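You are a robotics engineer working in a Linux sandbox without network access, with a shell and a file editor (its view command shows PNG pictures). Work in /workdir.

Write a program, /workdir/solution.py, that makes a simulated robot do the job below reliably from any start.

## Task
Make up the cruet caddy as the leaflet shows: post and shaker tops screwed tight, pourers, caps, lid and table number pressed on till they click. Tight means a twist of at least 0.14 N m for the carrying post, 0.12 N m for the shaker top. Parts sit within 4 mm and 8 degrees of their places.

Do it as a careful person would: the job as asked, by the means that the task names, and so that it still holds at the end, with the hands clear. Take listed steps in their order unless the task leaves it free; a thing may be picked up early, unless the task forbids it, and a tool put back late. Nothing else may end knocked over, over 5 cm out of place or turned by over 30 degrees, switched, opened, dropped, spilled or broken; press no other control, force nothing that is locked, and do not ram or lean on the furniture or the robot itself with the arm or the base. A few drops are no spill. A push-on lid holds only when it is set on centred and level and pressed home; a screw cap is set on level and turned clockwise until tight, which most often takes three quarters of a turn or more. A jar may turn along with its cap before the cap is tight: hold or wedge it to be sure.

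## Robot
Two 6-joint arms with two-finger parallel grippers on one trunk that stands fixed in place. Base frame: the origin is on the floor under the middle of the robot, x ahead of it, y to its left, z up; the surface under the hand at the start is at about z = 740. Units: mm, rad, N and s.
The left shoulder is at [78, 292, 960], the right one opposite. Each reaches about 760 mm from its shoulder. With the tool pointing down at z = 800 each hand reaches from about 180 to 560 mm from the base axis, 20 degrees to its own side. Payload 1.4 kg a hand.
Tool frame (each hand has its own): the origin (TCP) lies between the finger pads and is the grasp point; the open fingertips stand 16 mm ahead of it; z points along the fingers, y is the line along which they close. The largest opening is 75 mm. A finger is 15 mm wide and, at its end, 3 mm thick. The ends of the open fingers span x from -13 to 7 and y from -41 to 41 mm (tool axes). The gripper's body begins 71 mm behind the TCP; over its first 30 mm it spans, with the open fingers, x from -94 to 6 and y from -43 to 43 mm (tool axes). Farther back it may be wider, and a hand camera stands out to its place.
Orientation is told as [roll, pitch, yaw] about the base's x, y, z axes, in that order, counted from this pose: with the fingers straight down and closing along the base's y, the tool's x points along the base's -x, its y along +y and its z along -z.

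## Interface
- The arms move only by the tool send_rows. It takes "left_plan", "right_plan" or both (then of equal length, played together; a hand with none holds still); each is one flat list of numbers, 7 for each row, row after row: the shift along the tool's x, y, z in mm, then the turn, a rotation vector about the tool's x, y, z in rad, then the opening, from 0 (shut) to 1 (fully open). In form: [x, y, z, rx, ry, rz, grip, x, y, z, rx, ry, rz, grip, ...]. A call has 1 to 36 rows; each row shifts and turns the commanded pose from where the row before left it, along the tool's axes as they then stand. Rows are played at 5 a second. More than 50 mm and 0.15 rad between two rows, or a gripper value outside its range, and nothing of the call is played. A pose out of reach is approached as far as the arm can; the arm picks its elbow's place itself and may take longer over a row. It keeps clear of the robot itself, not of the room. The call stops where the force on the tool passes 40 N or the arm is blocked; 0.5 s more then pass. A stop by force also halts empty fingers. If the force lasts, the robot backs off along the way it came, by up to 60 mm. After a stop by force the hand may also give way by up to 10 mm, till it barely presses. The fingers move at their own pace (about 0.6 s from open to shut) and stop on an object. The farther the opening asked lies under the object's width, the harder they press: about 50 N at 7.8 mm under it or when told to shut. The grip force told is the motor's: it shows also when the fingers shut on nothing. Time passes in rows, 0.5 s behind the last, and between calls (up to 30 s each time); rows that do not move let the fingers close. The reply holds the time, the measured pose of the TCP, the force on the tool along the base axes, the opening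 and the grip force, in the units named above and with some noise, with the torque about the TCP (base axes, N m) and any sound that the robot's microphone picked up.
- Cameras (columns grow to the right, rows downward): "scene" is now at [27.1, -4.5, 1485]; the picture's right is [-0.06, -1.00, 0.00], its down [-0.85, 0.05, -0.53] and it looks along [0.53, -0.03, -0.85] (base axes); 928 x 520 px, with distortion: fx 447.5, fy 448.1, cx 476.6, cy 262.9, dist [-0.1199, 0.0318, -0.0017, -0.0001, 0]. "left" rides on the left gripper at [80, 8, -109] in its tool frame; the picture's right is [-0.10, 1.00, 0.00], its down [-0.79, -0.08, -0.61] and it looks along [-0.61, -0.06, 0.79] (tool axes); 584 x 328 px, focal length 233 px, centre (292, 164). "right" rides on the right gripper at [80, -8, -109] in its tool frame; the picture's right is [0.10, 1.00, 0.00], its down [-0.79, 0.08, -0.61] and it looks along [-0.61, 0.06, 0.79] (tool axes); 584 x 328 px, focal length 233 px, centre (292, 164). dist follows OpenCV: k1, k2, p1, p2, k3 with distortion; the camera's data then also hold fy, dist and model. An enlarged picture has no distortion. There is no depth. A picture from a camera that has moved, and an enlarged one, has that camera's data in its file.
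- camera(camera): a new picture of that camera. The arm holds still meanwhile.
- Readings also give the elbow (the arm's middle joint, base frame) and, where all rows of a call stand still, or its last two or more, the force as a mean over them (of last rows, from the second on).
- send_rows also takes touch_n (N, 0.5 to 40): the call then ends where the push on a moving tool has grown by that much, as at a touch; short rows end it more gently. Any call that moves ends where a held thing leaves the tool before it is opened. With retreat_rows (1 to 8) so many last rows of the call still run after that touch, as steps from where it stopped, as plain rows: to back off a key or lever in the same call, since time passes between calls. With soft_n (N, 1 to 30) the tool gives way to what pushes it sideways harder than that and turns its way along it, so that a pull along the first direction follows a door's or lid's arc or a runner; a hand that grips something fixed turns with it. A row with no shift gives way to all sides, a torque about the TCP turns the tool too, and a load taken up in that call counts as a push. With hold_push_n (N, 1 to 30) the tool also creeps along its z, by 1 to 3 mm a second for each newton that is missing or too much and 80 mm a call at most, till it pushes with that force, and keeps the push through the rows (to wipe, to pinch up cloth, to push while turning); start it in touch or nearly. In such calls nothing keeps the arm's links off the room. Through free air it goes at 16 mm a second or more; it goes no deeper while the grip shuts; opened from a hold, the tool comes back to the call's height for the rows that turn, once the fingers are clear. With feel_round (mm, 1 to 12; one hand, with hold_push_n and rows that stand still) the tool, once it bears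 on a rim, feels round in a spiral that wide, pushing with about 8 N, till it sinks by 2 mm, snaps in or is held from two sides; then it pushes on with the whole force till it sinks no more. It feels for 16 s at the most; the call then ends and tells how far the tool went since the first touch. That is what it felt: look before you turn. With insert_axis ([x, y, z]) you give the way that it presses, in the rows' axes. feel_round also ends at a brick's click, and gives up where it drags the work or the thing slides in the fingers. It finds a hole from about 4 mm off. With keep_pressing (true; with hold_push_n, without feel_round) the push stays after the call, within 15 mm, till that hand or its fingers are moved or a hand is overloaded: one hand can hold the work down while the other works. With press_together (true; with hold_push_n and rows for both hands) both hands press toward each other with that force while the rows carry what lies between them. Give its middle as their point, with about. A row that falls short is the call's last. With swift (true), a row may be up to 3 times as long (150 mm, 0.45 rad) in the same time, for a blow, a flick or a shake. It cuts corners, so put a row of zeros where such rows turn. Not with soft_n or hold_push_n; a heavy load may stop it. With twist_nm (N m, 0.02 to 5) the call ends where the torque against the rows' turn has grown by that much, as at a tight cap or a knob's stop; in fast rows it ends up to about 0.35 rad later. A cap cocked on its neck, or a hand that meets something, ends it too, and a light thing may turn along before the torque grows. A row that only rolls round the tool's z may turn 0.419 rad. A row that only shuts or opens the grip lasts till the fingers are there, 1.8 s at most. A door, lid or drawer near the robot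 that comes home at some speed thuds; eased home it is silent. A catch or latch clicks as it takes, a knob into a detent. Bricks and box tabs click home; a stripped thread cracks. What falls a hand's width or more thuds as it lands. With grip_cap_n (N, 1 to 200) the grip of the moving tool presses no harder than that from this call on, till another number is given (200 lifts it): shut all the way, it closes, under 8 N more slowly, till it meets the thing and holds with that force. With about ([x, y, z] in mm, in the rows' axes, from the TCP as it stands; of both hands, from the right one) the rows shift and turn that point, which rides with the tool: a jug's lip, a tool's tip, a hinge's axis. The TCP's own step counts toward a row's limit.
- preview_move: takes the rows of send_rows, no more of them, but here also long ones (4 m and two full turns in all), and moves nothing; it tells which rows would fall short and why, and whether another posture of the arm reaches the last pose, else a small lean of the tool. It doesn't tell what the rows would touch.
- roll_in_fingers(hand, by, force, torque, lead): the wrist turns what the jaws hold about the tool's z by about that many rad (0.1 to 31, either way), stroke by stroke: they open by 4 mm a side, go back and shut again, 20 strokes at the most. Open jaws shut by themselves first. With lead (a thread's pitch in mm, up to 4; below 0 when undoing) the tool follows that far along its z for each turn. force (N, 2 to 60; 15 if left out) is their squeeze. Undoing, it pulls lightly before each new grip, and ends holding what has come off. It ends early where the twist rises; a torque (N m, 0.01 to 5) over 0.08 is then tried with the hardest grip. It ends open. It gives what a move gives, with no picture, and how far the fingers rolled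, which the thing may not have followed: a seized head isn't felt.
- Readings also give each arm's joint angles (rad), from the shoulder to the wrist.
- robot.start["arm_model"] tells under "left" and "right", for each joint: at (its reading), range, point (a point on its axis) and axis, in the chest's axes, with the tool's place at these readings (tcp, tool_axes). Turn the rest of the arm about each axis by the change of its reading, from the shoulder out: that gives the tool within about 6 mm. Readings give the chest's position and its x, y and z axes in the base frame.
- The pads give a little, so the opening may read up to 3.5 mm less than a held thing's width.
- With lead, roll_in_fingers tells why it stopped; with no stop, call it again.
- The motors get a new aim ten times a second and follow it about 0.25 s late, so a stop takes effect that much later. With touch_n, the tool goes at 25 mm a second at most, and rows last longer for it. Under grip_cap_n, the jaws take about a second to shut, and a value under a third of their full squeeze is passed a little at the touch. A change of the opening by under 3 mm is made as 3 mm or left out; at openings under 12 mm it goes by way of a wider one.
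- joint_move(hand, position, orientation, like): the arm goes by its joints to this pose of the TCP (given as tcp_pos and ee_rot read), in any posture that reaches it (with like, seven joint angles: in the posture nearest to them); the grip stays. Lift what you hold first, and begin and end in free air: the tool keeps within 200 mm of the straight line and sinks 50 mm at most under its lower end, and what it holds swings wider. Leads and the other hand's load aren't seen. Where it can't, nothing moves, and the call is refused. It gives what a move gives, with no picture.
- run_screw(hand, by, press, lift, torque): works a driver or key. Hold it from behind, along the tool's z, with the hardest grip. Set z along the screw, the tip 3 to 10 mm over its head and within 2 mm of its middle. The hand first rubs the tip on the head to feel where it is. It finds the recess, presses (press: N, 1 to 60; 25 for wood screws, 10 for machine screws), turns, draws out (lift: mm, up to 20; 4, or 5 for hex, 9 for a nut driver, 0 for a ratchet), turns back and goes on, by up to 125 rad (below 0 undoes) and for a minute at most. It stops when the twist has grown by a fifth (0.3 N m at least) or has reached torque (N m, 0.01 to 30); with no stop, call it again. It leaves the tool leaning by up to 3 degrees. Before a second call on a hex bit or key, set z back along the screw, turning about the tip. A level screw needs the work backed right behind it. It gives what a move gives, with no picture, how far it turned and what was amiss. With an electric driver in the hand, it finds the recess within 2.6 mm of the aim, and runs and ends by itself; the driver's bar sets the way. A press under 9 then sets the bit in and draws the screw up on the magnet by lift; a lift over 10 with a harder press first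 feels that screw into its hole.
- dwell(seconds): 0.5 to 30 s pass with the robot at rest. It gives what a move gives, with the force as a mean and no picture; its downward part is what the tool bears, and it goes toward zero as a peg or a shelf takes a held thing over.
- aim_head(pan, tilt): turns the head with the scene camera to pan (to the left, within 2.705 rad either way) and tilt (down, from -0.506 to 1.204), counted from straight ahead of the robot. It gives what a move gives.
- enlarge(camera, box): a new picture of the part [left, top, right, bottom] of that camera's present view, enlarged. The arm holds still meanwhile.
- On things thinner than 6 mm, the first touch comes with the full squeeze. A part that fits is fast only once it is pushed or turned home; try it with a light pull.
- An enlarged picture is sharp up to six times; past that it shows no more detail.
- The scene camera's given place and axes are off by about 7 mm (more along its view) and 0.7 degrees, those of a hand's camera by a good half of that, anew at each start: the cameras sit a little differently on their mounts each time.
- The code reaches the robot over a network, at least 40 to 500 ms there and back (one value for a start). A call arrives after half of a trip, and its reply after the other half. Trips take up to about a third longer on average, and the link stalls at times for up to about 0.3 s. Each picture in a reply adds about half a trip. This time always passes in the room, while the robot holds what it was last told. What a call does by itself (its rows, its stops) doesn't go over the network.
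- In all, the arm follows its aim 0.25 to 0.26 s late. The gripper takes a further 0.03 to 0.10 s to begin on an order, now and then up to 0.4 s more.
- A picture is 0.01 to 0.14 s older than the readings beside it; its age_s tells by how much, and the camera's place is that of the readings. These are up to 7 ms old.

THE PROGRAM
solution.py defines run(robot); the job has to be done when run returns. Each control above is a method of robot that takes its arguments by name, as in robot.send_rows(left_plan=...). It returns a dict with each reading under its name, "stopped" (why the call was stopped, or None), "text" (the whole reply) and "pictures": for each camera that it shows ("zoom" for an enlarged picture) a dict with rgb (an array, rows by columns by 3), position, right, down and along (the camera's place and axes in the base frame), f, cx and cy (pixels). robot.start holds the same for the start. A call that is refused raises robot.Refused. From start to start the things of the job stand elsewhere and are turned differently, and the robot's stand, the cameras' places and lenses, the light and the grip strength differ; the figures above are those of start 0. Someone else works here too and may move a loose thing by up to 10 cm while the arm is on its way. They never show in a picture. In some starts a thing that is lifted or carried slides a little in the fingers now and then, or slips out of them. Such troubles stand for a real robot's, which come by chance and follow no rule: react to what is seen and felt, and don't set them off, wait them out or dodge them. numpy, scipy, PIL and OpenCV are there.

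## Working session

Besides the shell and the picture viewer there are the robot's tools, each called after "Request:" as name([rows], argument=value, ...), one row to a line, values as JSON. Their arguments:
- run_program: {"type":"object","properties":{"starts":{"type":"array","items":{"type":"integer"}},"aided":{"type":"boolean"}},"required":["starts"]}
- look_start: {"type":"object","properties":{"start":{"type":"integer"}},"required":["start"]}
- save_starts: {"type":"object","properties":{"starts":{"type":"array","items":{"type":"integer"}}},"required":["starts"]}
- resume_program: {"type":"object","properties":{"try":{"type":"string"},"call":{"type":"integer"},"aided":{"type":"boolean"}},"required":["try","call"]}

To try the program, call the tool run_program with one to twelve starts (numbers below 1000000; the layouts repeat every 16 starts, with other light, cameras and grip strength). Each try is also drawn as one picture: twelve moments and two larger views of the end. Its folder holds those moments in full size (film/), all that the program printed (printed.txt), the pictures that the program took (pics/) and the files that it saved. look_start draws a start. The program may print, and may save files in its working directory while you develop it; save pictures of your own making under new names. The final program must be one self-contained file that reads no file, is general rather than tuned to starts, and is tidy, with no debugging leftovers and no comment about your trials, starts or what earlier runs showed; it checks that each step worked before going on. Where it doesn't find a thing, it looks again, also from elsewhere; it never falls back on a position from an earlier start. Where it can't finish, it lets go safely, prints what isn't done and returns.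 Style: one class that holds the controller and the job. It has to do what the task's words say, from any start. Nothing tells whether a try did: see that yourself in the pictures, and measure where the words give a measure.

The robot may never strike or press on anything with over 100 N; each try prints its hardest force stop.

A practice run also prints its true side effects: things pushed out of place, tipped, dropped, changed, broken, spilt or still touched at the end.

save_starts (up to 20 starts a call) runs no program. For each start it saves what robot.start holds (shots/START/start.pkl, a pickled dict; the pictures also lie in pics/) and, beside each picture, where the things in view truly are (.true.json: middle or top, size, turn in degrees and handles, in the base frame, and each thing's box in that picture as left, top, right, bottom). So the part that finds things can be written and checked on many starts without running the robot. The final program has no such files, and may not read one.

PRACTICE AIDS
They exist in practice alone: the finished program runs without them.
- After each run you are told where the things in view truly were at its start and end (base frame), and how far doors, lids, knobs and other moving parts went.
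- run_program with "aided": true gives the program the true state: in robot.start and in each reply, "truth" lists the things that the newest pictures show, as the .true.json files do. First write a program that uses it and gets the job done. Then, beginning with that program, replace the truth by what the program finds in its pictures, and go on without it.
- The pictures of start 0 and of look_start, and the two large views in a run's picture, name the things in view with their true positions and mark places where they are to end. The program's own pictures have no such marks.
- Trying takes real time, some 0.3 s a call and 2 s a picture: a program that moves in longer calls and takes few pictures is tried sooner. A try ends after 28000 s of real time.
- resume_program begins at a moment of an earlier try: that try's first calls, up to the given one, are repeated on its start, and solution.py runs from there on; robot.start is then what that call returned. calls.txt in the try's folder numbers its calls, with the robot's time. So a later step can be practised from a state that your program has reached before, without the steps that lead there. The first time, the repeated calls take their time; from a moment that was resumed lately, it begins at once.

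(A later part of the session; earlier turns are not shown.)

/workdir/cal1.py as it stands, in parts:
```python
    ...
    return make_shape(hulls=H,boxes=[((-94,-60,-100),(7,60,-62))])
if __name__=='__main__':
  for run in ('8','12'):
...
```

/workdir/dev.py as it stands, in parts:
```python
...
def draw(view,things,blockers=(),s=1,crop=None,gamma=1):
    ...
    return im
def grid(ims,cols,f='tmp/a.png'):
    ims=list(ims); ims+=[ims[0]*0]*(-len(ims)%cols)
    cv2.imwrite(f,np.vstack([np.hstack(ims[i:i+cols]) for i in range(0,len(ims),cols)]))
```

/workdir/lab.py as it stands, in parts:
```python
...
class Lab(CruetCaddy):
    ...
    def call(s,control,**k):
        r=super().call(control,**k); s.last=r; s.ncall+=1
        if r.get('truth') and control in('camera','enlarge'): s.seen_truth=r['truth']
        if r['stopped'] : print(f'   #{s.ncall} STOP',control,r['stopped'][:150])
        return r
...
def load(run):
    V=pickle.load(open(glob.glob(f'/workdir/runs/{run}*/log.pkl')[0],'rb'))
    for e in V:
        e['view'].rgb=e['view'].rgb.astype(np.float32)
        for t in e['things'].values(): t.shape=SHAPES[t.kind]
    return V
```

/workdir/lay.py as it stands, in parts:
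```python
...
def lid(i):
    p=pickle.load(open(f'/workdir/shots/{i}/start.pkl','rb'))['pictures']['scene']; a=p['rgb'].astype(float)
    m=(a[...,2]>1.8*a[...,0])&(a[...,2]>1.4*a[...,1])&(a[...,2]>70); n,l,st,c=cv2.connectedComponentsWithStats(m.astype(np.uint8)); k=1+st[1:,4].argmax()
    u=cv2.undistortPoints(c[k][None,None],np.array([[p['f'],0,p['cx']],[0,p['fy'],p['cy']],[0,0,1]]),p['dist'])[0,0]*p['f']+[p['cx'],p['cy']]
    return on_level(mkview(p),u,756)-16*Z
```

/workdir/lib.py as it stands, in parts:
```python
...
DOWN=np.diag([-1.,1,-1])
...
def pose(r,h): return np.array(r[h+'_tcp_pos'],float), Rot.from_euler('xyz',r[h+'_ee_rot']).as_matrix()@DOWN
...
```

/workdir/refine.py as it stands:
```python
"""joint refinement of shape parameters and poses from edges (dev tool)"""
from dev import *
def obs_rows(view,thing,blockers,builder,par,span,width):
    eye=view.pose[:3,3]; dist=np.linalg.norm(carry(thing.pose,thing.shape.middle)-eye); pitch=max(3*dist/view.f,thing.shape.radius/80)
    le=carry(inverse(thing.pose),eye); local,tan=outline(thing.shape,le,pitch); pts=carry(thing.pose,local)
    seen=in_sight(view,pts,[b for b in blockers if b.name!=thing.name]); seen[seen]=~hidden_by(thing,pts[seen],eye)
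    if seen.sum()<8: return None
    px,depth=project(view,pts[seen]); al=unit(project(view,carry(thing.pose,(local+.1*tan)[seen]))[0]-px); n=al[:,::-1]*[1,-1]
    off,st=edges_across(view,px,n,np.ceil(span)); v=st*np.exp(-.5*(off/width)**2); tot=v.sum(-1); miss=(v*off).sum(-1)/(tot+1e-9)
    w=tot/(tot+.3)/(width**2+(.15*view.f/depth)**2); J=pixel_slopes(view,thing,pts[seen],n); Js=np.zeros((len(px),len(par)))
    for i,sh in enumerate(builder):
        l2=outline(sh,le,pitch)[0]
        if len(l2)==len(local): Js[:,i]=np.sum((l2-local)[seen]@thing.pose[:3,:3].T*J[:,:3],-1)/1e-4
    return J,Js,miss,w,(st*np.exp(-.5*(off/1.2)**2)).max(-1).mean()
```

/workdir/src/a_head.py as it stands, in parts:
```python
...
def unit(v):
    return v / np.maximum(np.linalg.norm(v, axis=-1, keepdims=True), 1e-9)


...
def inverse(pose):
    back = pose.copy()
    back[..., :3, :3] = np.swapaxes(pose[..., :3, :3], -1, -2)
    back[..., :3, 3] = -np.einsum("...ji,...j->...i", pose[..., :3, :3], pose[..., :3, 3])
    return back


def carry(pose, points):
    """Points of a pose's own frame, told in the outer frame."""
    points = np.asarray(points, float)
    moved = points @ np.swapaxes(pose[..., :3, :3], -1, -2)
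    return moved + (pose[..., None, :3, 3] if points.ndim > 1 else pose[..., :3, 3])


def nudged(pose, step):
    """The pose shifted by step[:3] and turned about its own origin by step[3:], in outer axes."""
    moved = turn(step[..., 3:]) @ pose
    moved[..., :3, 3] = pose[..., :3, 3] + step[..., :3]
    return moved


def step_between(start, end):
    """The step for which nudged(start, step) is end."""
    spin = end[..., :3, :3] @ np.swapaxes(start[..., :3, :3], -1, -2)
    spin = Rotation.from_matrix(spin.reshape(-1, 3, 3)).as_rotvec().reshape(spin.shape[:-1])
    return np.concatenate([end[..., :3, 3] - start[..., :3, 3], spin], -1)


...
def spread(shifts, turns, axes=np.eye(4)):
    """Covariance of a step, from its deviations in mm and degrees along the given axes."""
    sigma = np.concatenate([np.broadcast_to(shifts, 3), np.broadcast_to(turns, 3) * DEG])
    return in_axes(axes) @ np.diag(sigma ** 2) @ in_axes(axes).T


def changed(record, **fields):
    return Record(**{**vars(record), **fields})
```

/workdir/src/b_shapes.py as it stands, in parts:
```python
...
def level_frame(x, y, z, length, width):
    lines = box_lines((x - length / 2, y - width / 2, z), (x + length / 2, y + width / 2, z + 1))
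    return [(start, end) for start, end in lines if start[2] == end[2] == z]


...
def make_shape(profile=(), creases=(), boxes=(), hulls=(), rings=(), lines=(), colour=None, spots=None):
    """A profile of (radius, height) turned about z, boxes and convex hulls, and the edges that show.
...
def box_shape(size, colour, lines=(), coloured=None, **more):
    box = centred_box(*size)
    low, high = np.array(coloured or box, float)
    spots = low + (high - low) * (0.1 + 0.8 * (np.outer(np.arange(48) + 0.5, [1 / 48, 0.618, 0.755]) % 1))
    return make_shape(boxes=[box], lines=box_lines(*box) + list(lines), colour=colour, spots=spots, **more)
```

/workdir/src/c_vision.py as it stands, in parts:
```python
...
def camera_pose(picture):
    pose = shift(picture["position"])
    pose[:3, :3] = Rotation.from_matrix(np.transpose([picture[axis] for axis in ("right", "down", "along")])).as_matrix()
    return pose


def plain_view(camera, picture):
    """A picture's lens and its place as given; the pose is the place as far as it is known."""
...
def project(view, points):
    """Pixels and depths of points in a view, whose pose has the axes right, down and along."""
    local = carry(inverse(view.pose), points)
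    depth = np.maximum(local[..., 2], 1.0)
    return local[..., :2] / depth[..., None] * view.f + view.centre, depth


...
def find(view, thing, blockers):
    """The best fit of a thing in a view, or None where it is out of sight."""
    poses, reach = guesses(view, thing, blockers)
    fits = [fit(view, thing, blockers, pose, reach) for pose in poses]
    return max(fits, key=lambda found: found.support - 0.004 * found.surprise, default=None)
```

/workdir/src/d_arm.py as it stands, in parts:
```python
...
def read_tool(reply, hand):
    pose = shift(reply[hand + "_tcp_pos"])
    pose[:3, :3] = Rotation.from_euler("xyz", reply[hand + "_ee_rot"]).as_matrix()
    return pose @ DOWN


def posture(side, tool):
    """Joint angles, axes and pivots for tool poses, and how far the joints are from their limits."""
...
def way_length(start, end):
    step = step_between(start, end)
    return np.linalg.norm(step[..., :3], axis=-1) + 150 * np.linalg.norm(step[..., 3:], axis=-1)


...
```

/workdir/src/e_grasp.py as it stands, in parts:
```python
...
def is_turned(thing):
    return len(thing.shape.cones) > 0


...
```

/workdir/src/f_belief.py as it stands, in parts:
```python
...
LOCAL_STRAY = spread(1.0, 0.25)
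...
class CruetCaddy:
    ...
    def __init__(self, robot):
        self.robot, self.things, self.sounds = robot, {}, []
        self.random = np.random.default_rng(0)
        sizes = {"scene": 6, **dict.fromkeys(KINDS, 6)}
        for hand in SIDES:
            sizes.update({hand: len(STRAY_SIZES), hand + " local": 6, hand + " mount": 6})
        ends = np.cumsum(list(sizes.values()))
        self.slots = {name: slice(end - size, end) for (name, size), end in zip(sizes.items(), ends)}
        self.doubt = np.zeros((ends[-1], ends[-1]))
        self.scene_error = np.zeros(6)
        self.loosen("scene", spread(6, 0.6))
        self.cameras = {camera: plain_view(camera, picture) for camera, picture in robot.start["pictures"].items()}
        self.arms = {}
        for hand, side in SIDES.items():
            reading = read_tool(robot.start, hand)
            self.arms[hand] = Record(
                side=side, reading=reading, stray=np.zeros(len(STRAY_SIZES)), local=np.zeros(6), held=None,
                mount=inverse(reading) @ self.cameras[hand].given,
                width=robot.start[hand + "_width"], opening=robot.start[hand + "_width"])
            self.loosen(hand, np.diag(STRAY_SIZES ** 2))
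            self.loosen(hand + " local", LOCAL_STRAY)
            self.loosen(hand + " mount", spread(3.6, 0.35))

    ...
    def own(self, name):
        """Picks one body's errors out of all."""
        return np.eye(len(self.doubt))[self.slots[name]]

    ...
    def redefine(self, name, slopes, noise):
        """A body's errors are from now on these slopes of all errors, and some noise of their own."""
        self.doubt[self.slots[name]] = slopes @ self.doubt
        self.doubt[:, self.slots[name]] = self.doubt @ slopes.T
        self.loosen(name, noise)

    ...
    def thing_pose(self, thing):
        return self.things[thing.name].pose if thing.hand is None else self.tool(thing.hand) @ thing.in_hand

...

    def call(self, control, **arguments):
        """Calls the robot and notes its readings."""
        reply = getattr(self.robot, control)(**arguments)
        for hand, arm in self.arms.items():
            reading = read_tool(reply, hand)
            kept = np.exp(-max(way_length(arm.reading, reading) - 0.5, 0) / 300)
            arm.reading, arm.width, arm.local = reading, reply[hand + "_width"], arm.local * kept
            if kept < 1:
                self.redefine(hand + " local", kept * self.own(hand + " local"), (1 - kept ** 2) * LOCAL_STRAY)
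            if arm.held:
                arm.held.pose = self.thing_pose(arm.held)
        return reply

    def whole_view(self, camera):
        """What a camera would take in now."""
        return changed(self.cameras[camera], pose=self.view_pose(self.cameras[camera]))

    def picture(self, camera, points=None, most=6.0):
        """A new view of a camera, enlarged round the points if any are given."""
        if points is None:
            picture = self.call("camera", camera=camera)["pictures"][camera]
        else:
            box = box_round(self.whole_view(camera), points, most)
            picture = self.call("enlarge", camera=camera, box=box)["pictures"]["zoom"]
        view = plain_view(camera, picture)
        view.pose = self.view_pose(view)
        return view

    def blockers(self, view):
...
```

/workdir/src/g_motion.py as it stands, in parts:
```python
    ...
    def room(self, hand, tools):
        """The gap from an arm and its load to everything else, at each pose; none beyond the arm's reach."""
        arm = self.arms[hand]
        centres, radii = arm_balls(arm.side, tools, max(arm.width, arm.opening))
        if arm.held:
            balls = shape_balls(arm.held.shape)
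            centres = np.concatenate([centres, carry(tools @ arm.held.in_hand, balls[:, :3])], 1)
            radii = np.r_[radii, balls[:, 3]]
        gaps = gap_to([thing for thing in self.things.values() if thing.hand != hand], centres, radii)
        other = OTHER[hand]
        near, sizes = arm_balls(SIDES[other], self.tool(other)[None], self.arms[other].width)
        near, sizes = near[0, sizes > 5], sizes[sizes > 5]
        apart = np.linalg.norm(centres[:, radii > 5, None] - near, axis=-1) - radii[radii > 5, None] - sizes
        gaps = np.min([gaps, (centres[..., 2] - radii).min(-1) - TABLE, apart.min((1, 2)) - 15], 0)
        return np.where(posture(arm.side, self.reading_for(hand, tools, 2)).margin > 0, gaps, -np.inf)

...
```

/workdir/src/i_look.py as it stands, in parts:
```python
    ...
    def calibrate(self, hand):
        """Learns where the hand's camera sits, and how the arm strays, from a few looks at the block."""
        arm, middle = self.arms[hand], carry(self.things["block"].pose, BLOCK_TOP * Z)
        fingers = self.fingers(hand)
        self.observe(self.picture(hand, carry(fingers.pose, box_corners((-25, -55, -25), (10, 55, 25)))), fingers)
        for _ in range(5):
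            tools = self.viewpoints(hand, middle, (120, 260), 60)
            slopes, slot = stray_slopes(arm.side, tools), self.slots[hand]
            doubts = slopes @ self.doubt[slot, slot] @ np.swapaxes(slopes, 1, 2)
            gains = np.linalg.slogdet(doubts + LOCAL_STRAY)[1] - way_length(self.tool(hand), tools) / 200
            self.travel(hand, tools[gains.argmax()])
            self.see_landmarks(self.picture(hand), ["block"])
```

```bash
cd /workdir && python3 - <<'E'
s=open('src/f_belief.py').read()
i=s.index('    def call('); j=s.index('    def whole_view(')
s=s[:i]+'''    def note_reading(self, hand, reading):
        arm = self.arms[hand]
        kept = np.exp(-max(way_length(arm.reading, reading) - 0.5, 0) / 300)
        arm.reading, arm.local = reading, arm.local * kept
        if kept < 1:
            self.redefine(hand + " local", kept * self.own(hand + " local"), (1 - kept ** 2) * LOCAL_STRAY)
        if arm.held:
            arm.held.pose = self.thing_pose(arm.held)

    def call(self, control, **arguments):
        """Calls the robot and notes its readings."""
        reply = getattr(self.robot, control)(**arguments)
        for hand, arm in self.arms.items():
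            if hand + "_tcp_pos" in reply:
                self.note_reading(hand, read_tool(reply, hand))
                arm.width = reply[hand + "_width"]
        return reply

'''+s[j:]
s=s.replace('''        view = plain_view(camera, picture)
''','''        view = plain_view(camera, picture)
        if camera in SIDES:
            self.note_reading(camera, view.given @ inverse(self.arms[camera].given_mount))
''').replace('''                mount=inverse(reading) @ self.cameras[hand].given,
                width''','''                given_mount=mount, mount=mount, width''').replace('''            reading = read_tool(robot.start, hand)
''','''            reading = read_tool(robot.start, hand)
            mount = inverse(reading) @ self.cameras[hand].given
''')
open('src/f_belief.py','w').write(s)
E
sed -i "s/if r\['stopped'\] :/if r.get('stopped'):/; s/s.last=r; s.ncall+=1/s.last={**s.last,**r}; s.ncall+=1/" lab.py
cat > mock.py <<'E'
"""kinematic stand-in for the robot: blank pictures, checks row limits. python3 mock.py START runs solution.py"""
from dev import *
import os,runpy
class Mock:
    class Refused(Exception): pass
    def __init__(s,i):
        s.start=pickle.load(open(f'/workdir/shots/{i}/start.pkl','rb')); s.T={h:read_tool(s.start,h) for h in SIDES}; s.w={h:75. for h in SIDES}; s.t=0; s.n=0
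        s.M={h:inverse(s.T[h])@camera_pose(s.start['pictures'][h]) for h in SIDES}; s.scene=camera_pose(s.start['pictures']['scene'])
    def reply(s):
        r=dict(stopped=None,text='',clock=s.t); s.n+=1
        for h in SIDES:
            r.update({h+'_tcp_pos':s.T[h][:3,3].tolist(),h+'_ee_rot':Rotation.from_matrix((s.T[h]@DOWN)[:3,:3]).as_euler('xyz').tolist(),h+'_width':s.w[h],h+'_force':[0,0,0],h+'_mean force':[0,0,0],h+'_torque':[0,0,0],h+'_grip_force':0})
        return r
    def send_rows(s,left_plan=None,right_plan=None,**k):
        for h,p in(('left',left_plan),('right',right_plan)):
            if p is None: continue
            assert all(type(x) is float for x in p); p=np.reshape(p,(-1,7)); assert 1<=len(p)<=36; s.t+=.2*len(p)+.5
            for r in p:
                assert np.linalg.norm(r[:3])<=50 and np.linalg.norm(r[3:6])<=.15 and 0<=r[6]<=1,r
                s.T[h]=s.T[h]@nudged(np.eye(4),r[:6]); s.w[h]=75*r[6]
                if posture(SIDES[h],s.T[h]).margin<-.03: print('MOCK: out of range',posture(SIDES[h],s.T[h]).angles)
        return s.reply()
    def dwell(s,seconds): return s.reply()
    def aim_head(s,pan,tilt): return s.reply()
    def pic(s,c,box=None):
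        p=dict(s.start['pictures'][c]); P=s.scene if c=='scene' else s.T[c]@s.M[c]; H,W=p['rgb'].shape[:2]
        p.update(position=P[:3,3],right=P[:3,0],down=P[:3,1],along=P[:3,2],rgb=p['rgb']*0+128)
        if box:
            assert 0<=box[0]<box[2]<=W and 0<=box[1]<box[3]<=H,box
            z=W/(box[2]-box[0]); p.update(f=p['f']*z,cx=(p['cx']-box[0])*z,cy=(p['cy']-box[1])*z); p.pop('dist',0)
        return p
    def camera(s,camera): return dict(pictures={camera:s.pic(camera)},text='')
    def enlarge(s,camera,box): return dict(pictures={'zoom':s.pic(camera,box)},text='')
if __name__=='__main__':
    i=int(sys.argv[1]); d=f'/workdir/tmp/mock_start{i}'; os.makedirs(d,exist_ok=True); os.chdir(d); os.environ['MOCK']='1'
    m=Mock(i); t=time.time(); runpy.run_path('/workdir/solution.py')['run'](m); print('mock ok',m.n,m.t,time.time()-t)
E
./py mock.py 0 | tail -5
```

```text
11 7.1000000000000005Traceback (most recent call last):
  File "/workdir/mock.py", line 36, in <module>
    m=Mock(i); t=time.time(); runpy.run_path('/workdir/solution.py')['run'](m); print('mock ok',m.n,m.t,time.time()-t)
                              ~~~~~~~~~~~~~~~~~~~~~~~~~~~~~~~~~~~~~~~~~~~~~^^^
  File "/workdir/solution.py", line 10, in run
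    s.tag='cal'; s.calibrate(h); s.verbose=False
                 ~~~~~~~~~~~^^^
  File "src", line 1127, in calibrate
ValueError: attempt to get argmax of an empty sequence
```

```bash
cd /workdir && sed -i 's/if thing.hand != hand\], centres, radii)/if thing.hand != hand], centres, radii, 50.0)/' src/g_motion.py && sed -i 's/(120, 260), 60)/(120, 260), 48)/' src/i_look.py && ./py mock.py 0 | tail -5
```

```text
154 160.60000000000002
mock ok 59 160.60000000000002 30.633015632629395
```

Request:
run_program(starts=[0], aided=true)

```text
start 0: the program ran to its end; ended at 217 s after 154 calls; force stops 0; side effects: none; picture: runs/011_start0/film.png
truly, at the start (base frame, mm): cruet caddy block middle [440.0, 117.0, 761.0], turned -3.0 degrees; ceramic oil cruet middle [513.0, 350.0, 796.0], turned -136.0 degrees; ceramic vinegar cruet middle [651.0, 146.0, 796.0], turned 83.0 degrees; salt shaker middle [507.0, 520.0, 771.0], turned -100.0 degrees; pepper shaker middle [668.0, 269.0, 771.0], turned -124.0 degrees; toothpick pot middle [326.0, 256.0, 774.0], turned 72.0 degrees; napkin pack middle [679.0, 76.0, 782.0], turned -168.0 degrees; tapas menu middle [675.0, -120.0, 806.0], turned -117.0 degrees; carrying post middle [557.0, -383.0, 818.0], turned -91.0 degrees; table number middle [333.0, -435.0, 752.0], turned 167.0 degrees; steel pourer middle [480.0, -51.0, 751.0], turned -61.0 degrees; pourer cap middle [489.0, -239.0, 747.0], turned 79.0 degrees; steel pourer middle [662.0, -255.0, 751.0], turned 69.0 degrees; pourer cap middle [344.0, -281.0, 747.0], turned 25.0 degrees; shaker top middle [517.0, 242.0, 749.0], turned -98.0 degrees; shaker top middle [339.0, 440.0, 749.0], turned 41.0 degrees
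truly, at the end (base frame, mm): cruet caddy block middle [440.0, 117.0, 761.0], turned -3.0 degrees; ceramic oil cruet middle [513.0, 350.0, 796.0], turned -136.0 degrees; ceramic vinegar cruet middle [651.0, 146.0, 796.0], turned 83.0 degrees; salt shaker middle [507.0, 520.0, 771.0], turned -100.0 degrees; pepper shaker middle [668.0, 269.0, 771.0], turned -124.0 degrees; toothpick pot middle [326.0, 256.0, 774.0], turned 72.0 degrees; napkin pack middle [679.0, 76.0, 782.0], turned -168.0 degrees; tapas menu middle [675.0, -120.0, 806.0], turned -117.0 degrees; carrying post middle [557.0, -383.0, 818.0], turned -91.0 degrees; table number middle [333.0, -435.0, 752.0], turned 167.0 degrees; steel pourer middle [480.0, -51.0, 751.0], turned -61.0 degrees; pourer cap middle [489.0, -239.0, 747.0], turned 79.0 degrees; steel pourer middle [662.0, -255.0, 751.0], turned 69.0 degrees; pourer cap middle [344.0, -281.0, 747.0], turned 25.0 degrees; shaker top middle [517.0, 242.0, 749.0], turned -98.0 degrees; shaker top middle [339.0, 440.0, 749.0], turned 41.0 degrees
   #11 l left fingers: n67 sup 0.95 sur 1.3 d[-1.8 -1.5  2.4  0.2  0.  -0.2]
   #13 l block: n245 sup 0.95 sur 1.2 d[ 5.3  0.3 -0.2  1.  -1.5  2. ]
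   #15 l block: n346 sup 0.92 sur 0.7 d[1.7 1.3 1.6 0.1 0.1 0.6]
   #17 l block: n328 sup 0.93 sur 2.1 d[-2.  -4.4  1.2 -1.  -0.1 -0.1]
   #19 l block: n248 sup 0.96 sur 1.9 d[-1.4  1.6 -3.   0.2  0.6  0.1]
   #21 l block: n260 sup 0.94 sur 0.6 d[ 0.3  0.4  0.3 -0.  -0.1 -0.1]
   #89 r right fingers: n67 sup 0.91 sur 1.9 d[-2.5  0.   2.5  0.3  0.2 -0. ]
   #91 r block: n218 sup 0.92 sur 6.7 d[  5.4 -30.5 -10.9  -5.4   0.7   3.7]
   #93 r block: n277 sup 0.82 sur 2.9 d[ 0.3  5.  -7.3 -0.1  0.1 -0.3]
   #95 r block: n268 sup 0.85 sur 2.5 d[-5.4  3.1 -0.2 -0.4  1.1  0.4]
   #97 r block: n311 sup 0.83 sur 1.6 d[-0.4  1.2 -0.1 -0.1 -0.   0.2]
   #99 r block: n265 sup 0.88 sur 1.9 d[ 0.8 -0.9  1.9  0.2 -0.2 -0. ]
154 217.3
```

Request:
run_program(starts=[3,9], aided=true)

```text
start 3: the program ran to its end; ended at 261 s after 166 calls; force stops 0; side effects: none; picture: runs/012_start3/film.png
truly, at the start (base frame, mm): cruet caddy block middle [465.0, 210.0, 761.0], turned -90.0 degrees; ceramic oil cruet middle [288.0, 424.0, 796.0], turned -164.0 degrees; ceramic vinegar cruet middle [601.0, 522.0, 796.0], turned 74.0 degrees; salt shaker middle [411.0, 507.0, 771.0], turned -47.0 degrees; pepper shaker middle [290.0, 222.0, 771.0], turned 30.0 degrees; toothpick pot middle [618.0, 270.0, 774.0], turned -23.0 degrees; napkin pack middle [639.0, 55.0, 782.0], turned -94.0 degrees; tapas menu middle [552.0, 6.0, 806.0], turned -109.0 degrees; carrying post middle [427.0, -198.0, 818.0], turned -72.0 degrees; table number middle [520.0, -328.0, 752.0], turned 4.0 degrees; steel pourer middle [318.0, 122.0, 751.0], turned 118.0 degrees; pourer cap middle [474.0, -12.0, 747.0], turned 164.0 degrees; steel pourer middle [651.0, -93.0, 751.0], turned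 -157.0 degrees; pourer cap middle [590.0, -122.0, 747.0], turned 81.0 degrees; shaker top middle [423.0, 391.0, 749.0], turned 119.0 degrees; toothpick pot lid middle [545.0, 449.0, 755.0], turned -163.0 degrees
truly, at the end (base frame, mm): cruet caddy block middle [465.0, 210.0, 761.0], turned -90.0 degrees; ceramic oil cruet middle [288.0, 424.0, 796.0], turned -164.0 degrees; ceramic vinegar cruet middle [601.0, 522.0, 796.0], turned 74.0 degrees; salt shaker middle [411.0, 507.0, 771.0], turned -47.0 degrees; pepper shaker middle [290.0, 222.0, 771.0], turned 30.0 degrees; toothpick pot middle [618.0, 270.0, 774.0], turned -23.0 degrees; napkin pack middle [639.0, 55.0, 782.0], turned -94.0 degrees; tapas menu middle [552.0, 6.0, 806.0], turned -109.0 degrees; carrying post middle [427.0, -198.0, 818.0], turned -72.0 degrees; table number middle [520.0, -328.0, 752.0], turned 4.0 degrees; steel pourer middle [318.0, 122.0, 751.0], turned 118.0 degrees; pourer cap middle [474.0, -12.0, 747.0], turned 164.0 degrees; steel pourer middle [651.0, -93.0, 751.0], turned -157.0 degrees; pourer cap middle [590.0, -122.0, 747.0], turned 81.0 degrees; shaker top middle [679.0, 488.0, 749.0], turned 90.0 degrees; shaker top middle [423.0, 391.0, 749.0], turned 119.0 degrees
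   #11 l left fingers: n75 sup 0.98 sur 3.8 d[ 3.7 -2.  -5.6 -0.  -0.1 -0.1]
   #13 l block: n298 sup 0.94 sur 1.1 d[ 7.5 -5.3  0.5 -0.9 -1.7  2.2]
   #15 l block: n392 sup 0.88 sur 0.5 d[-1.9 -0.7  0.8 -0.4  0.2 -0.2]
   #17 l block: n262 sup 0.89 sur 1.0 d[-0.3 -3.2 -0.1 -0.4  0.1 -0.4]
   #19 l block: n261 sup 0.94 sur 0.3 d[ 0.7 -0.8  0.4 -0.1 -0.1 -0.1]
   #21 l block: n280 sup 0.95 sur 0.6 d[-0.6  0.9 -0.1  0.   0.   0. ]
   #101 r right fingers: n70 sup 0.90 sur 1.6 d[-2.8  2.4 -0.6  0.2  0.2  0.1]
   #103 r block: n248 sup 0.93 sur 0.8 d[ 3.3 -1.8  0.1 -0.8 -0.8  1.9]
   #105 r block: n255 sup 0.96 sur 0.8 d[ 0.7 -0.8 -4.1 -0.4 -0.  -0.3]
   #107 r block: n255 sup 0.92 sur 0.5 d[ 0.9 -0.7  0.9 -0.2  0.  -0. ]
   #109 r block: n264 sup 0.92 sur 2.1 d[ 2.5 -1.   1.   0.1 -0.1 -0.1]
   #111 r block: n279 sup 0.92 sur 0.6 d[-0.4  0.4 -0.4 -0.1  0.1  0.2]
166 261.2

start 9: the program ran to its end; ended at 247 s after 166 calls; force stops 0; side effects: none; picture: runs/012_start9/film.png
truly, at the start (base frame, mm): cruet caddy block middle [520.0, 241.0, 761.0], turned -174.0 degrees; ceramic oil cruet middle [516.0, 632.0, 796.0], turned 146.0 degrees; ceramic vinegar cruet middle [534.0, 441.0, 796.0], turned 150.0 degrees; salt shaker middle [211.0, 326.0, 771.0], turned -15.0 degrees; pepper shaker middle [328.0, 306.0, 771.0], turned -172.0 degrees; toothpick pot middle [319.0, 594.0, 774.0], turned -146.0 degrees; napkin pack middle [327.0, 218.0, 782.0], turned 173.0 degrees; tapas menu middle [575.0, 6.0, 806.0], turned -89.0 degrees; carrying post middle [458.0, -182.0, 818.0], turned -94.0 degrees; table number middle [264.0, -94.0, 752.0], turned 148.0 degrees; steel pourer middle [614.0, -265.0, 751.0], turned -130.0 degrees; pourer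 cap middle [338.0, -30.0, 747.0], turned -153.0 degrees; steel pourer middle [545.0, 111.0, 751.0], turned 162.0 degrees; pourer cap middle [460.0, 95.0, 747.0], turned -47.0 degrees; shaker top middle [398.0, 81.0, 749.0], turned 11.0 degrees; shaker top middle [444.0, 482.0, 749.0], turned 39.0 degrees
truly, at the end (base frame, mm): cruet caddy block middle [520.0, 241.0, 761.0], turned -174.0 degrees; ceramic oil cruet middle [516.0, 632.0, 796.0], turned 146.0 degrees; ceramic vinegar cruet middle [534.0, 441.0, 796.0], turned 150.0 degrees; salt shaker middle [211.0, 326.0, 771.0], turned -15.0 degrees; pepper shaker middle [328.0, 306.0, 771.0], turned -172.0 degrees; toothpick pot middle [319.0, 594.0, 774.0], turned -146.0 degrees; napkin pack middle [327.0, 218.0, 782.0], turned 173.0 degrees; tapas menu middle [575.0, 6.0, 806.0], turned -89.0 degrees; carrying post middle [458.0, -182.0, 818.0], turned -94.0 degrees; table number middle [264.0, -94.0, 752.0], turned 148.0 degrees; steel pourer middle [614.0, -265.0, 751.0], turned -130.0 degrees; pourer cap middle [338.0, -30.0, 747.0], turned -153.0 degrees; steel pourer middle [545.0, 111.0, 751.0], turned 162.0 degrees; pourer cap middle [460.0, 95.0, 747.0], turned -47.0 degrees; shaker top middle [398.0, 81.0, 749.0], turned 11.0 degrees; shaker top middle [444.0, 482.0, 749.0], turned 39.0 degrees
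   #11 l left fingers: n78 sup 0.94 sur 6.7 d[-1.4  1.4 -8.4 -0.2  0.4  0.1]
   #13 l block: n198 sup 0.93 sur 0.1 d[ 0.5  2.3 -0.6  0.6  0.2 -0.4]
   #15 l block: n303 sup 0.83 sur 1.3 d[-2.1  5.4 -3.6  0.9  0.1  0.3]
   #17 l block: n303 sup 0.93 sur 1.4 d[ 1.5  1.2 -0.9 -0.4 -0.2  0.1]
   #19 l block: n216 sup 0.93 sur 0.8 d[-0.4  0.5 -1.2  0.1  0.4 -0. ]
   #21 l block: n287 sup 0.93 sur 2.7 d[-1.7 -1.5 -0.  -0.1  0.2 -0.3]
   #113 r right fingers: n72 sup 0.96 sur 4.5 d[ 5.9  3.  -3.8  0.1 -0.1  0.1]
   #115 r block: n276 sup 0.92 sur 0.2 d[ 5.5  4.4  1.4  0.3 -0.9 -0.5]
   #117 r block: n334 sup 0.90 sur 0.7 d[ 0.9  2.   3.2  0.1 -0.1 -0.1]
   #119 r block: n251 sup 0.94 sur 3.5 d[ 2.5 -3.4  6.1 -0.3 -0.1 -0.1]
   #121 r block: n285 sup 0.94 sur 0.2 d[-0.5 -0.1 -0.3 -0.1 -0.   0.1]
   #123 r block: n338 sup 0.89 sur 3.0 d[-0.5  2.7  0.4 -0.  -0.   0.1]
166 247.0
```

```bash
cd /workdir && cat > side.py <<'E'
"""rectified side views of turned parts: side.py runs kinds..."""
from lab import *
def rectify(v,t,hw,lo,hi,k):
    ax=t.pose[:3,2]; e=v.pose[:3,3]-t.pose[:3,3]; u=unit(np.cross(ax,e))
    a,b=np.meshgrid(np.arange(-hw,hw,1/k),np.arange(hi,lo,-1/k)); px=project(v,t.pose[:3,3]+a[...,None]*u+b[...,None]*ax)[0]-.5
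    im=cv2.remap((255*(v.rgb/255)**.8).astype(np.uint8)[...,::-1].copy(),px.astype(np.float32),None,cv2.INTER_CUBIC)
    for z in range(0,int(hi),10): cv2.putText(im,str(z),(0,int((hi-z)*k)+4),0,.4,(0,0,255)); cv2.line(im,(22,int((hi-z)*k)),(30,int((hi-z)*k)),(0,0,255))
    for r0,z0,r1,z1 in t.shape.cones: cv2.line(im,(int((hw+r0)*k),int((hi-z0)*k)),(int((hw+r1)*k),int((hi-z1)*k)),(255,0,255),1,cv2.LINE_AA)
    return im
if __name__=='__main__':
    V=[e for r in sys.argv[1].split(',') for e in load(r)]; ims=[]
    for kind in sys.argv[2:]:
        C=[]
        for e in V:
            if e['tag'].split()[:1]==[kind]:
                t=e['things'][e['tag']]; v=e['view']; d=carry(inverse(t.pose),v.pose[:3,3])-t.shape.middle
                C.append((abs(unit(d)[2])+np.linalg.norm(d)/1000,v,t))
        C.sort(key=lambda c:c[0])
        for c,v,t in C[:1]:
            H=t.shape.height+14; k=640/H; hw=t.shape.rim[:,0].max()+5
            f=find(v,changed(t,spread=spread([1.5,1.5,.01],[.01,.01,.01 if t.pose[2,2]>.5 else 3])),[]); print(kind,round(c,2),round(f.support,2))
            ims.append(rectify(v,f,hw,-7,H-7,k)[:640])
    cv2.imwrite('tmp/a.png',np.hstack(ims))
E
./py side.py 011_start0,012_start3,012_start9 oil salt pot post pourer
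```

```text
oil 0.42 0.64
salt 0.41 0.64
pot 0.51 0.71
post 0.43 0.67
pourer 0.28 0.63
```

View /workdir/tmp/a.png

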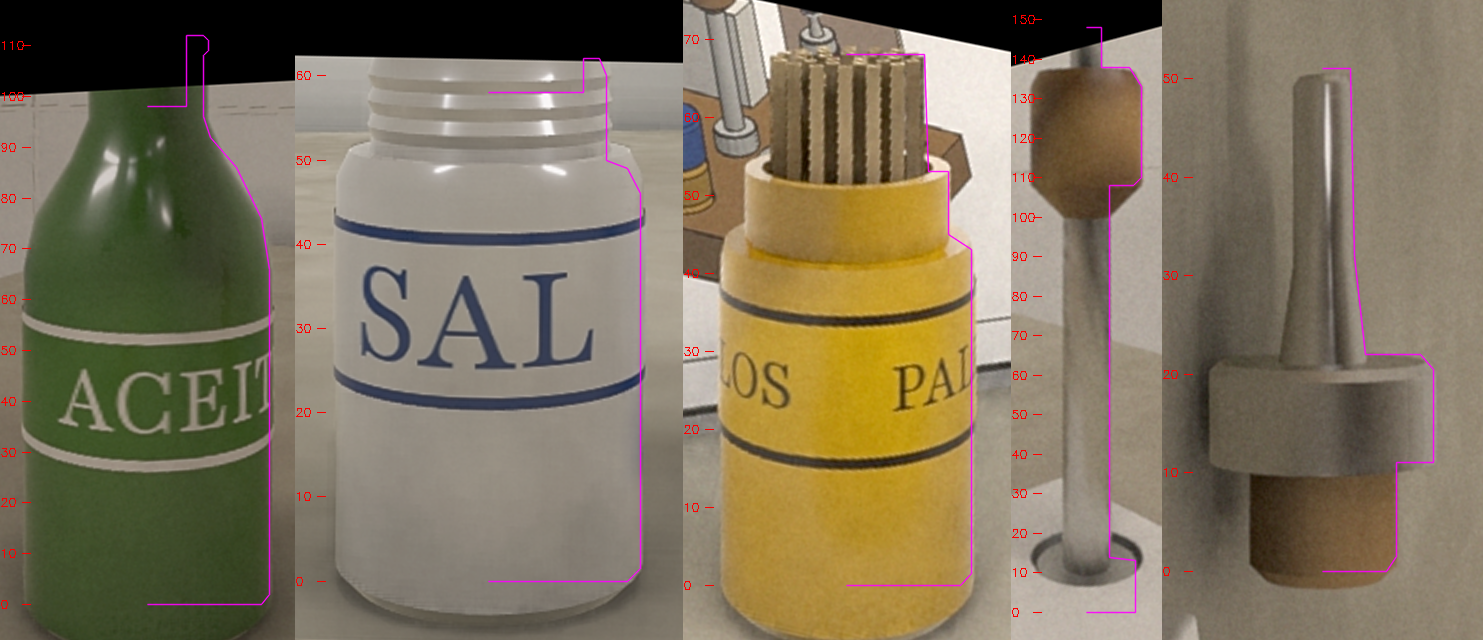

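```bash
cd /workdir && cat > tmp/f.py <<'E'
from side import *
V=[e for r in '011_start0,012_start3,012_start9'.split(',') for e in load(r)]
ims=[]
for kind,steep in [('cap',0),('cap',1),('top',0),('top',1),('number',0),('number',1),('lid',0),('lid',1),('vinegar',1),('pepper',1),('pot',1),('pourer',1),('menu',0),('menu',1),('holder',1),('napkins',1),('stand',0),('stand',1)]:
    C=[]
    for e in V:
        if e['tag'].split()[:1]==[kind]:
            t=e['things'][e['tag']]; v=e['view']; d=carry(inverse(t.pose),v.pose[:3,3])-t.shape.middle
            C.append(((1-2*steep)*abs(unit(d)[2])+np.linalg.norm(d)/1000 if kind!='menu' else (2*steep-1)*-d[1],v,t))
    c,v,t=min(C,key=lambda c:c[0]); f=find(v,changed(t,spread=spread([1.5,1.5,.01],[.01,.01,.01 if t.pose[2,2]>.5 else 3])),[])
    im=draw(v,[f],gamma=.7)[::-1,::-1]; ims.append(im[14:314,142:442] if is_turned(t) else cv2.resize(im[:,60:524],(300,300)))
grid(ims,6)
E
./py tmp/f.py
```

```text
(no output)
```

View /workdir/tmp/a.png

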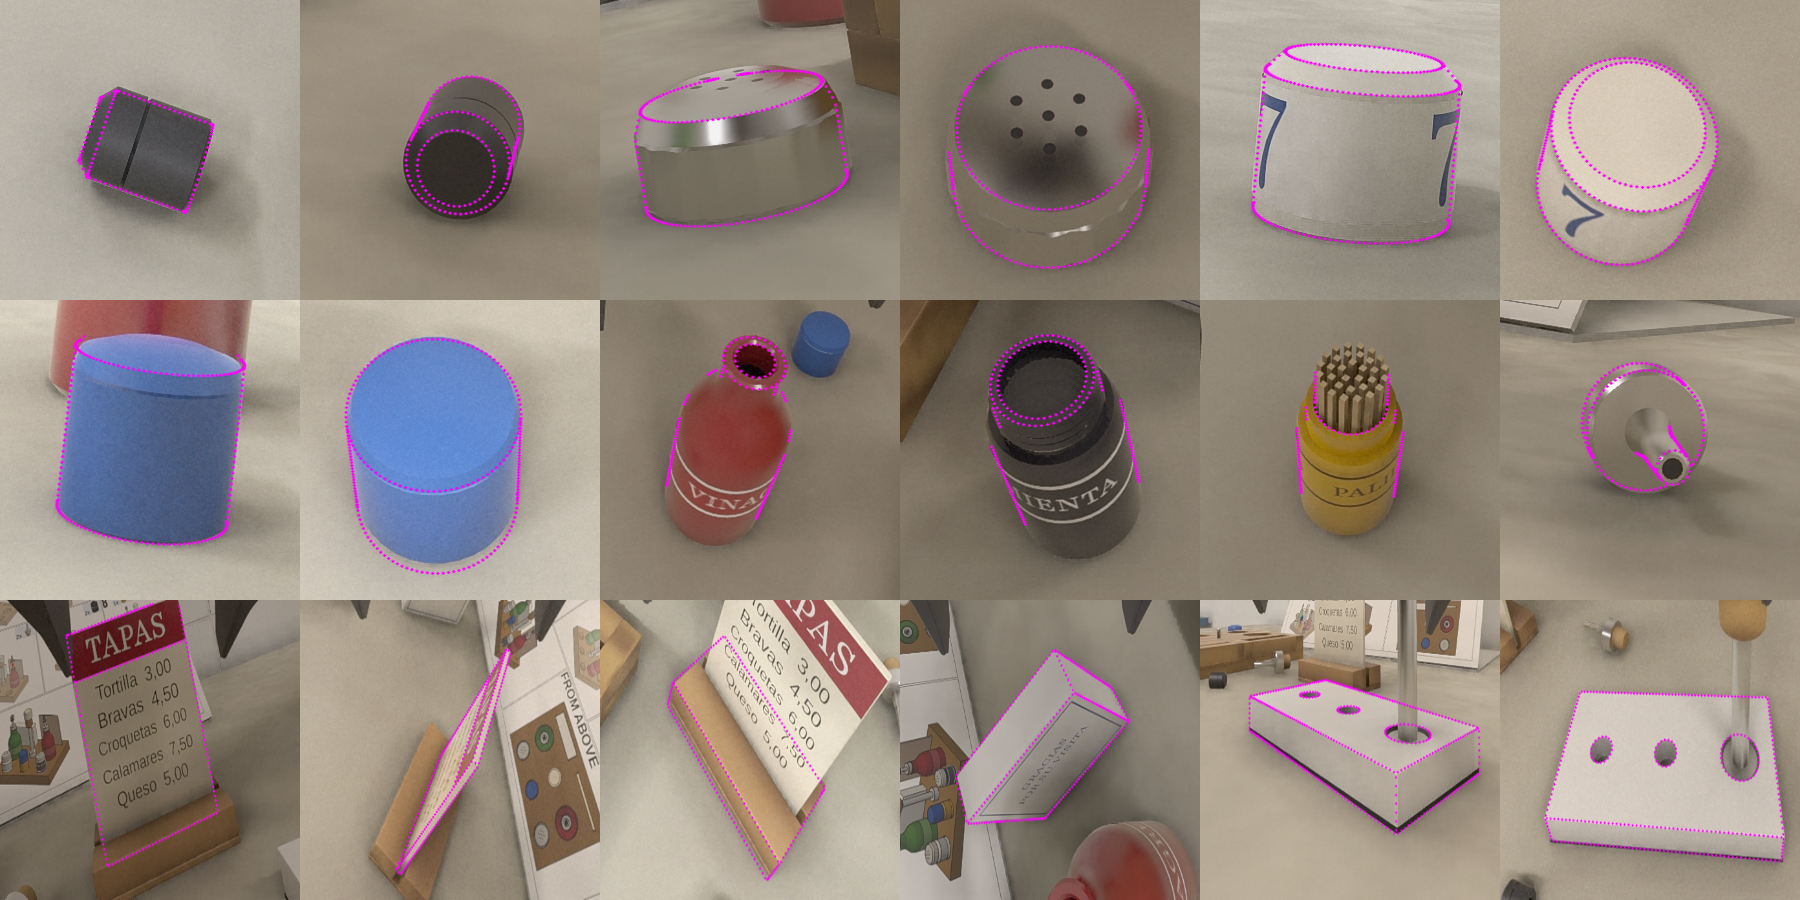

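```bash
cd /workdir && cat >> refine.py <<'E'
def refine(build,par,sig,obs,iters=((6,3),(5,2),(4,1.5),(3,1.2),(3,1),(3,1))):
    """obs: (view, thing with spread, blockers)"""
    par=np.array(par,float); p0=par.copy(); sig=np.broadcast_to(sig,par.shape).astype(float); n=len(par); g=len(obs)
    poses=[(find(v,changed(t,shape=build(par)),b) or t).pose for v,t,b in obs]
    for span,wd in iters:
        A=np.zeros((n+6*g,)*2); b=np.zeros(n+6*g); A[:n,:n]=np.diag(sig**-2.); b[:n]=(p0-par)/sig**2; sup=[]
        sh=build(par); B=[build(par+1e-4*e) for e in np.eye(n)]
        for k,(v,t,bl) in enumerate(obs):
            sl=slice(n+6*k,n+6*k+6); I=np.linalg.inv(t.spread); A[sl,sl]+=I; b[sl]-=I@step_between(t.pose,poses[k])
            r=obs_rows(v,changed(t,shape=sh,pose=poses[k]),bl,B,par,span,wd)
            if r is None: continue
            J,Js,m,w,su=r; sup.append(su); w=w*.3
            ix=np.r_[:n,n+6*k:n+6*k+6]; JJ=np.hstack([Js,J]); A[np.ix_(ix,ix)]+=JJ.T@(JJ*w[:,None]); b[ix]+=JJ.T@(w*m)
        d=np.linalg.solve(A,b); par=par+d[:n]; poses=[nudged(P,s) for P,s in zip(poses,d[n:].reshape(-1,6))]
    print('  n',g,'support',np.round(np.mean(sup),2),'sd',np.sqrt(np.diag(np.linalg.inv(A))[:n]).round(1)); print('  ',par.round(2).tolist())
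    return par,poses
E
cat > tmp/f.py <<'E'
from refine import *
from lab import load
V=[e for r in '011_start0,012_start3,012_start9'.split(',') for e in load(r)]
def T(prof,cre,extra=()): return make_shape(prof,[prof[i] for i in cre]+list(extra))
def cruet(p):
    r,c,a1,b1,a2,b2,a3,b3,a4,b4,rn,zn,rt,zt,ri,z0,s1,s2,s3,s4=p
    return T([(0,0),(r-1.5,0),(r,c),(r,z0),(a1,b1),(a2,b2),(a3,b3),(a4,b4),(rn,zn),(rt,zn+1),(rt,zt-1),(rt-1,zt),(ri,zt),(ri,90),(0,90)],(2,10,12),[(r+.3,z) for z in(s1,s2,s3,s4)])
def shaker(p):
    r,c,z1,r2,z2,rn,zt,ri,s1,s2,s3,s4=p
    return T([(0,0),(r-1.5,0),(r,c),(r,z1),(r2,z2),(rn,z2),(rn,zt),(ri,zt),(ri,56),(0,56)],(2,6,7),[(r+.3,z) for z in(s1,s2,s3,s4)])
def pot(p):
    r,c,z1,r2,z2,rn,zt,ri,rp,s1,s2,s3,s4=p
    return T([(0,0),(r-1.5,0),(r,c),(r,z1),(r2,z2),(rn,z2),(rn,zt),(ri,zt),(rp,zt),(rp,68),(0,68)],(2,3,5,6,7),[(r+.3,z) for z in(s1,s2,s3,s4)])
def lid(p): r,z1,r2,z2,zt=p; return T([(0,0),(r,0),(r,z1),(r2,z1+.01),(r2,z2),(r2-1,zt),(0,zt)],(1,2,4))
def top(p): r,z1,r2,z2,r3,z3,zt,rd=p; return T([(0,0),(r,0),(r,z1),(r2,z2),(r3,z3),(rd,zt),(0,zt)],(1,2,3,5))
def number(p): r,z1,r2,zt=p; return T([(0,0),(r,0),(r,z1),(r2,zt),(0,zt)],(1,2,3))
def post(p):
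    rf,zf,rs,z1,r1,z2,rk,z3,r4,z4,rp,zt=p
    return T([(0,0),(rf,0),(rf,zf),(rs,zf+.5),(rs,z1),(r1,z1),(rk,z2),(rk,z3),(r4,z4),(rp,z4),(rp,zt),(0,zt)],(1,2,6,7,10))
def pourer(p):
    r0,z0,rc,zc,rf,z1,r2,z2,r3,r4,z4,r5,zt=p
    return T([(0,0),(r0,0),(rc,z0),(rc,zc),(rf,zc),(rf,z1),(r2,z2),(r3,z2),(r4,z4),(r5,zt),(0,zt)],(1,4,5,9))
def cap(p): r,z1,r2,zt=p; return T([(0,0),(r,0),(r,z1),(r2,zt),(0,zt)],(1,2,3))
def bx(p): return box_shape(tuple(p),'w')
def stand(p): l,w,h,z,a,b,c,r,r2=p; return box_shape((l,w,h),'w',level_frame(0,0,z,l,w),rings=[(a,0,h,r),(b,0,h,r),(c,0,h,r2)])
def menu(p): l,w,h,z=p; return box_shape((l,w,h),'w',[((-l/2,y,z),(l/2,y,z)) for y in(-w/2,w/2)])
J={'oil vinegar':(cruet,[24,2,22.5,76,19.5,83,15,89,11.3,96,11,108,12,112,7.7,66,33.5,35.5,56,58]),'salt pepper':(shaker,[18,1.5,46,16.5,49.5,14,62,11.5,24,25.2,43,44.2]),
'pot':(pot,[16,1.5,43,15,44,13,53,11.5,9.8,20,21,37,38]),'lid':(lid,[16,26,16,30,31]),'top':(top,[17.2,12,15.7,16,8,17.6,18,.9]),'number':(number,[16,22,13,25]),
'post':(post,[12.5,13,6,101,7,109,14,133,11,138,3,148]),'pourer':(pourer,[6,1.5,7.4,10,11.3,20,10.3,21.5,4.4,3,32,2.8,51]),'cap':(cap,[7,16,5,18]),
'napkins':(bx,[85,22,85]),'holder':(bx,[100,44,22]),'stand':(stand,[160,80,20,2,-50,0,55,8.2,13.7]),'menu':(menu,[89,4,125,99])}
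for ks,(b,par) in J.items():
    obs=[]
    for e in V:
        if e['tag'].split()[0] in ks.split():
            t=e['things'][e['tag']]; fl=t.pose[2,2]<.5; loose=t.kind in('lid','holder','stand')
            obs.append((e['view'],changed(t,spread=spread([3,3,.3] if loose else [.8,.8,1 if fl else .3],[3,3,2] if fl else [.15,.15,1.5 if loose else .4])),[o for o in e['things'].values() if o.name!='leaflet']))
    print(ks); refine(b,par,1.5,obs)
E
./py tmp/f.py
```

```text
Traceback (most recent call last):
  File "/workdir/tmp/f.py", line 34, in <module>
    if e['tag'].split()[0] in ks.split():
       ~~~~~~~~~~~~~~~~^^^
IndexError: list index out of range
```

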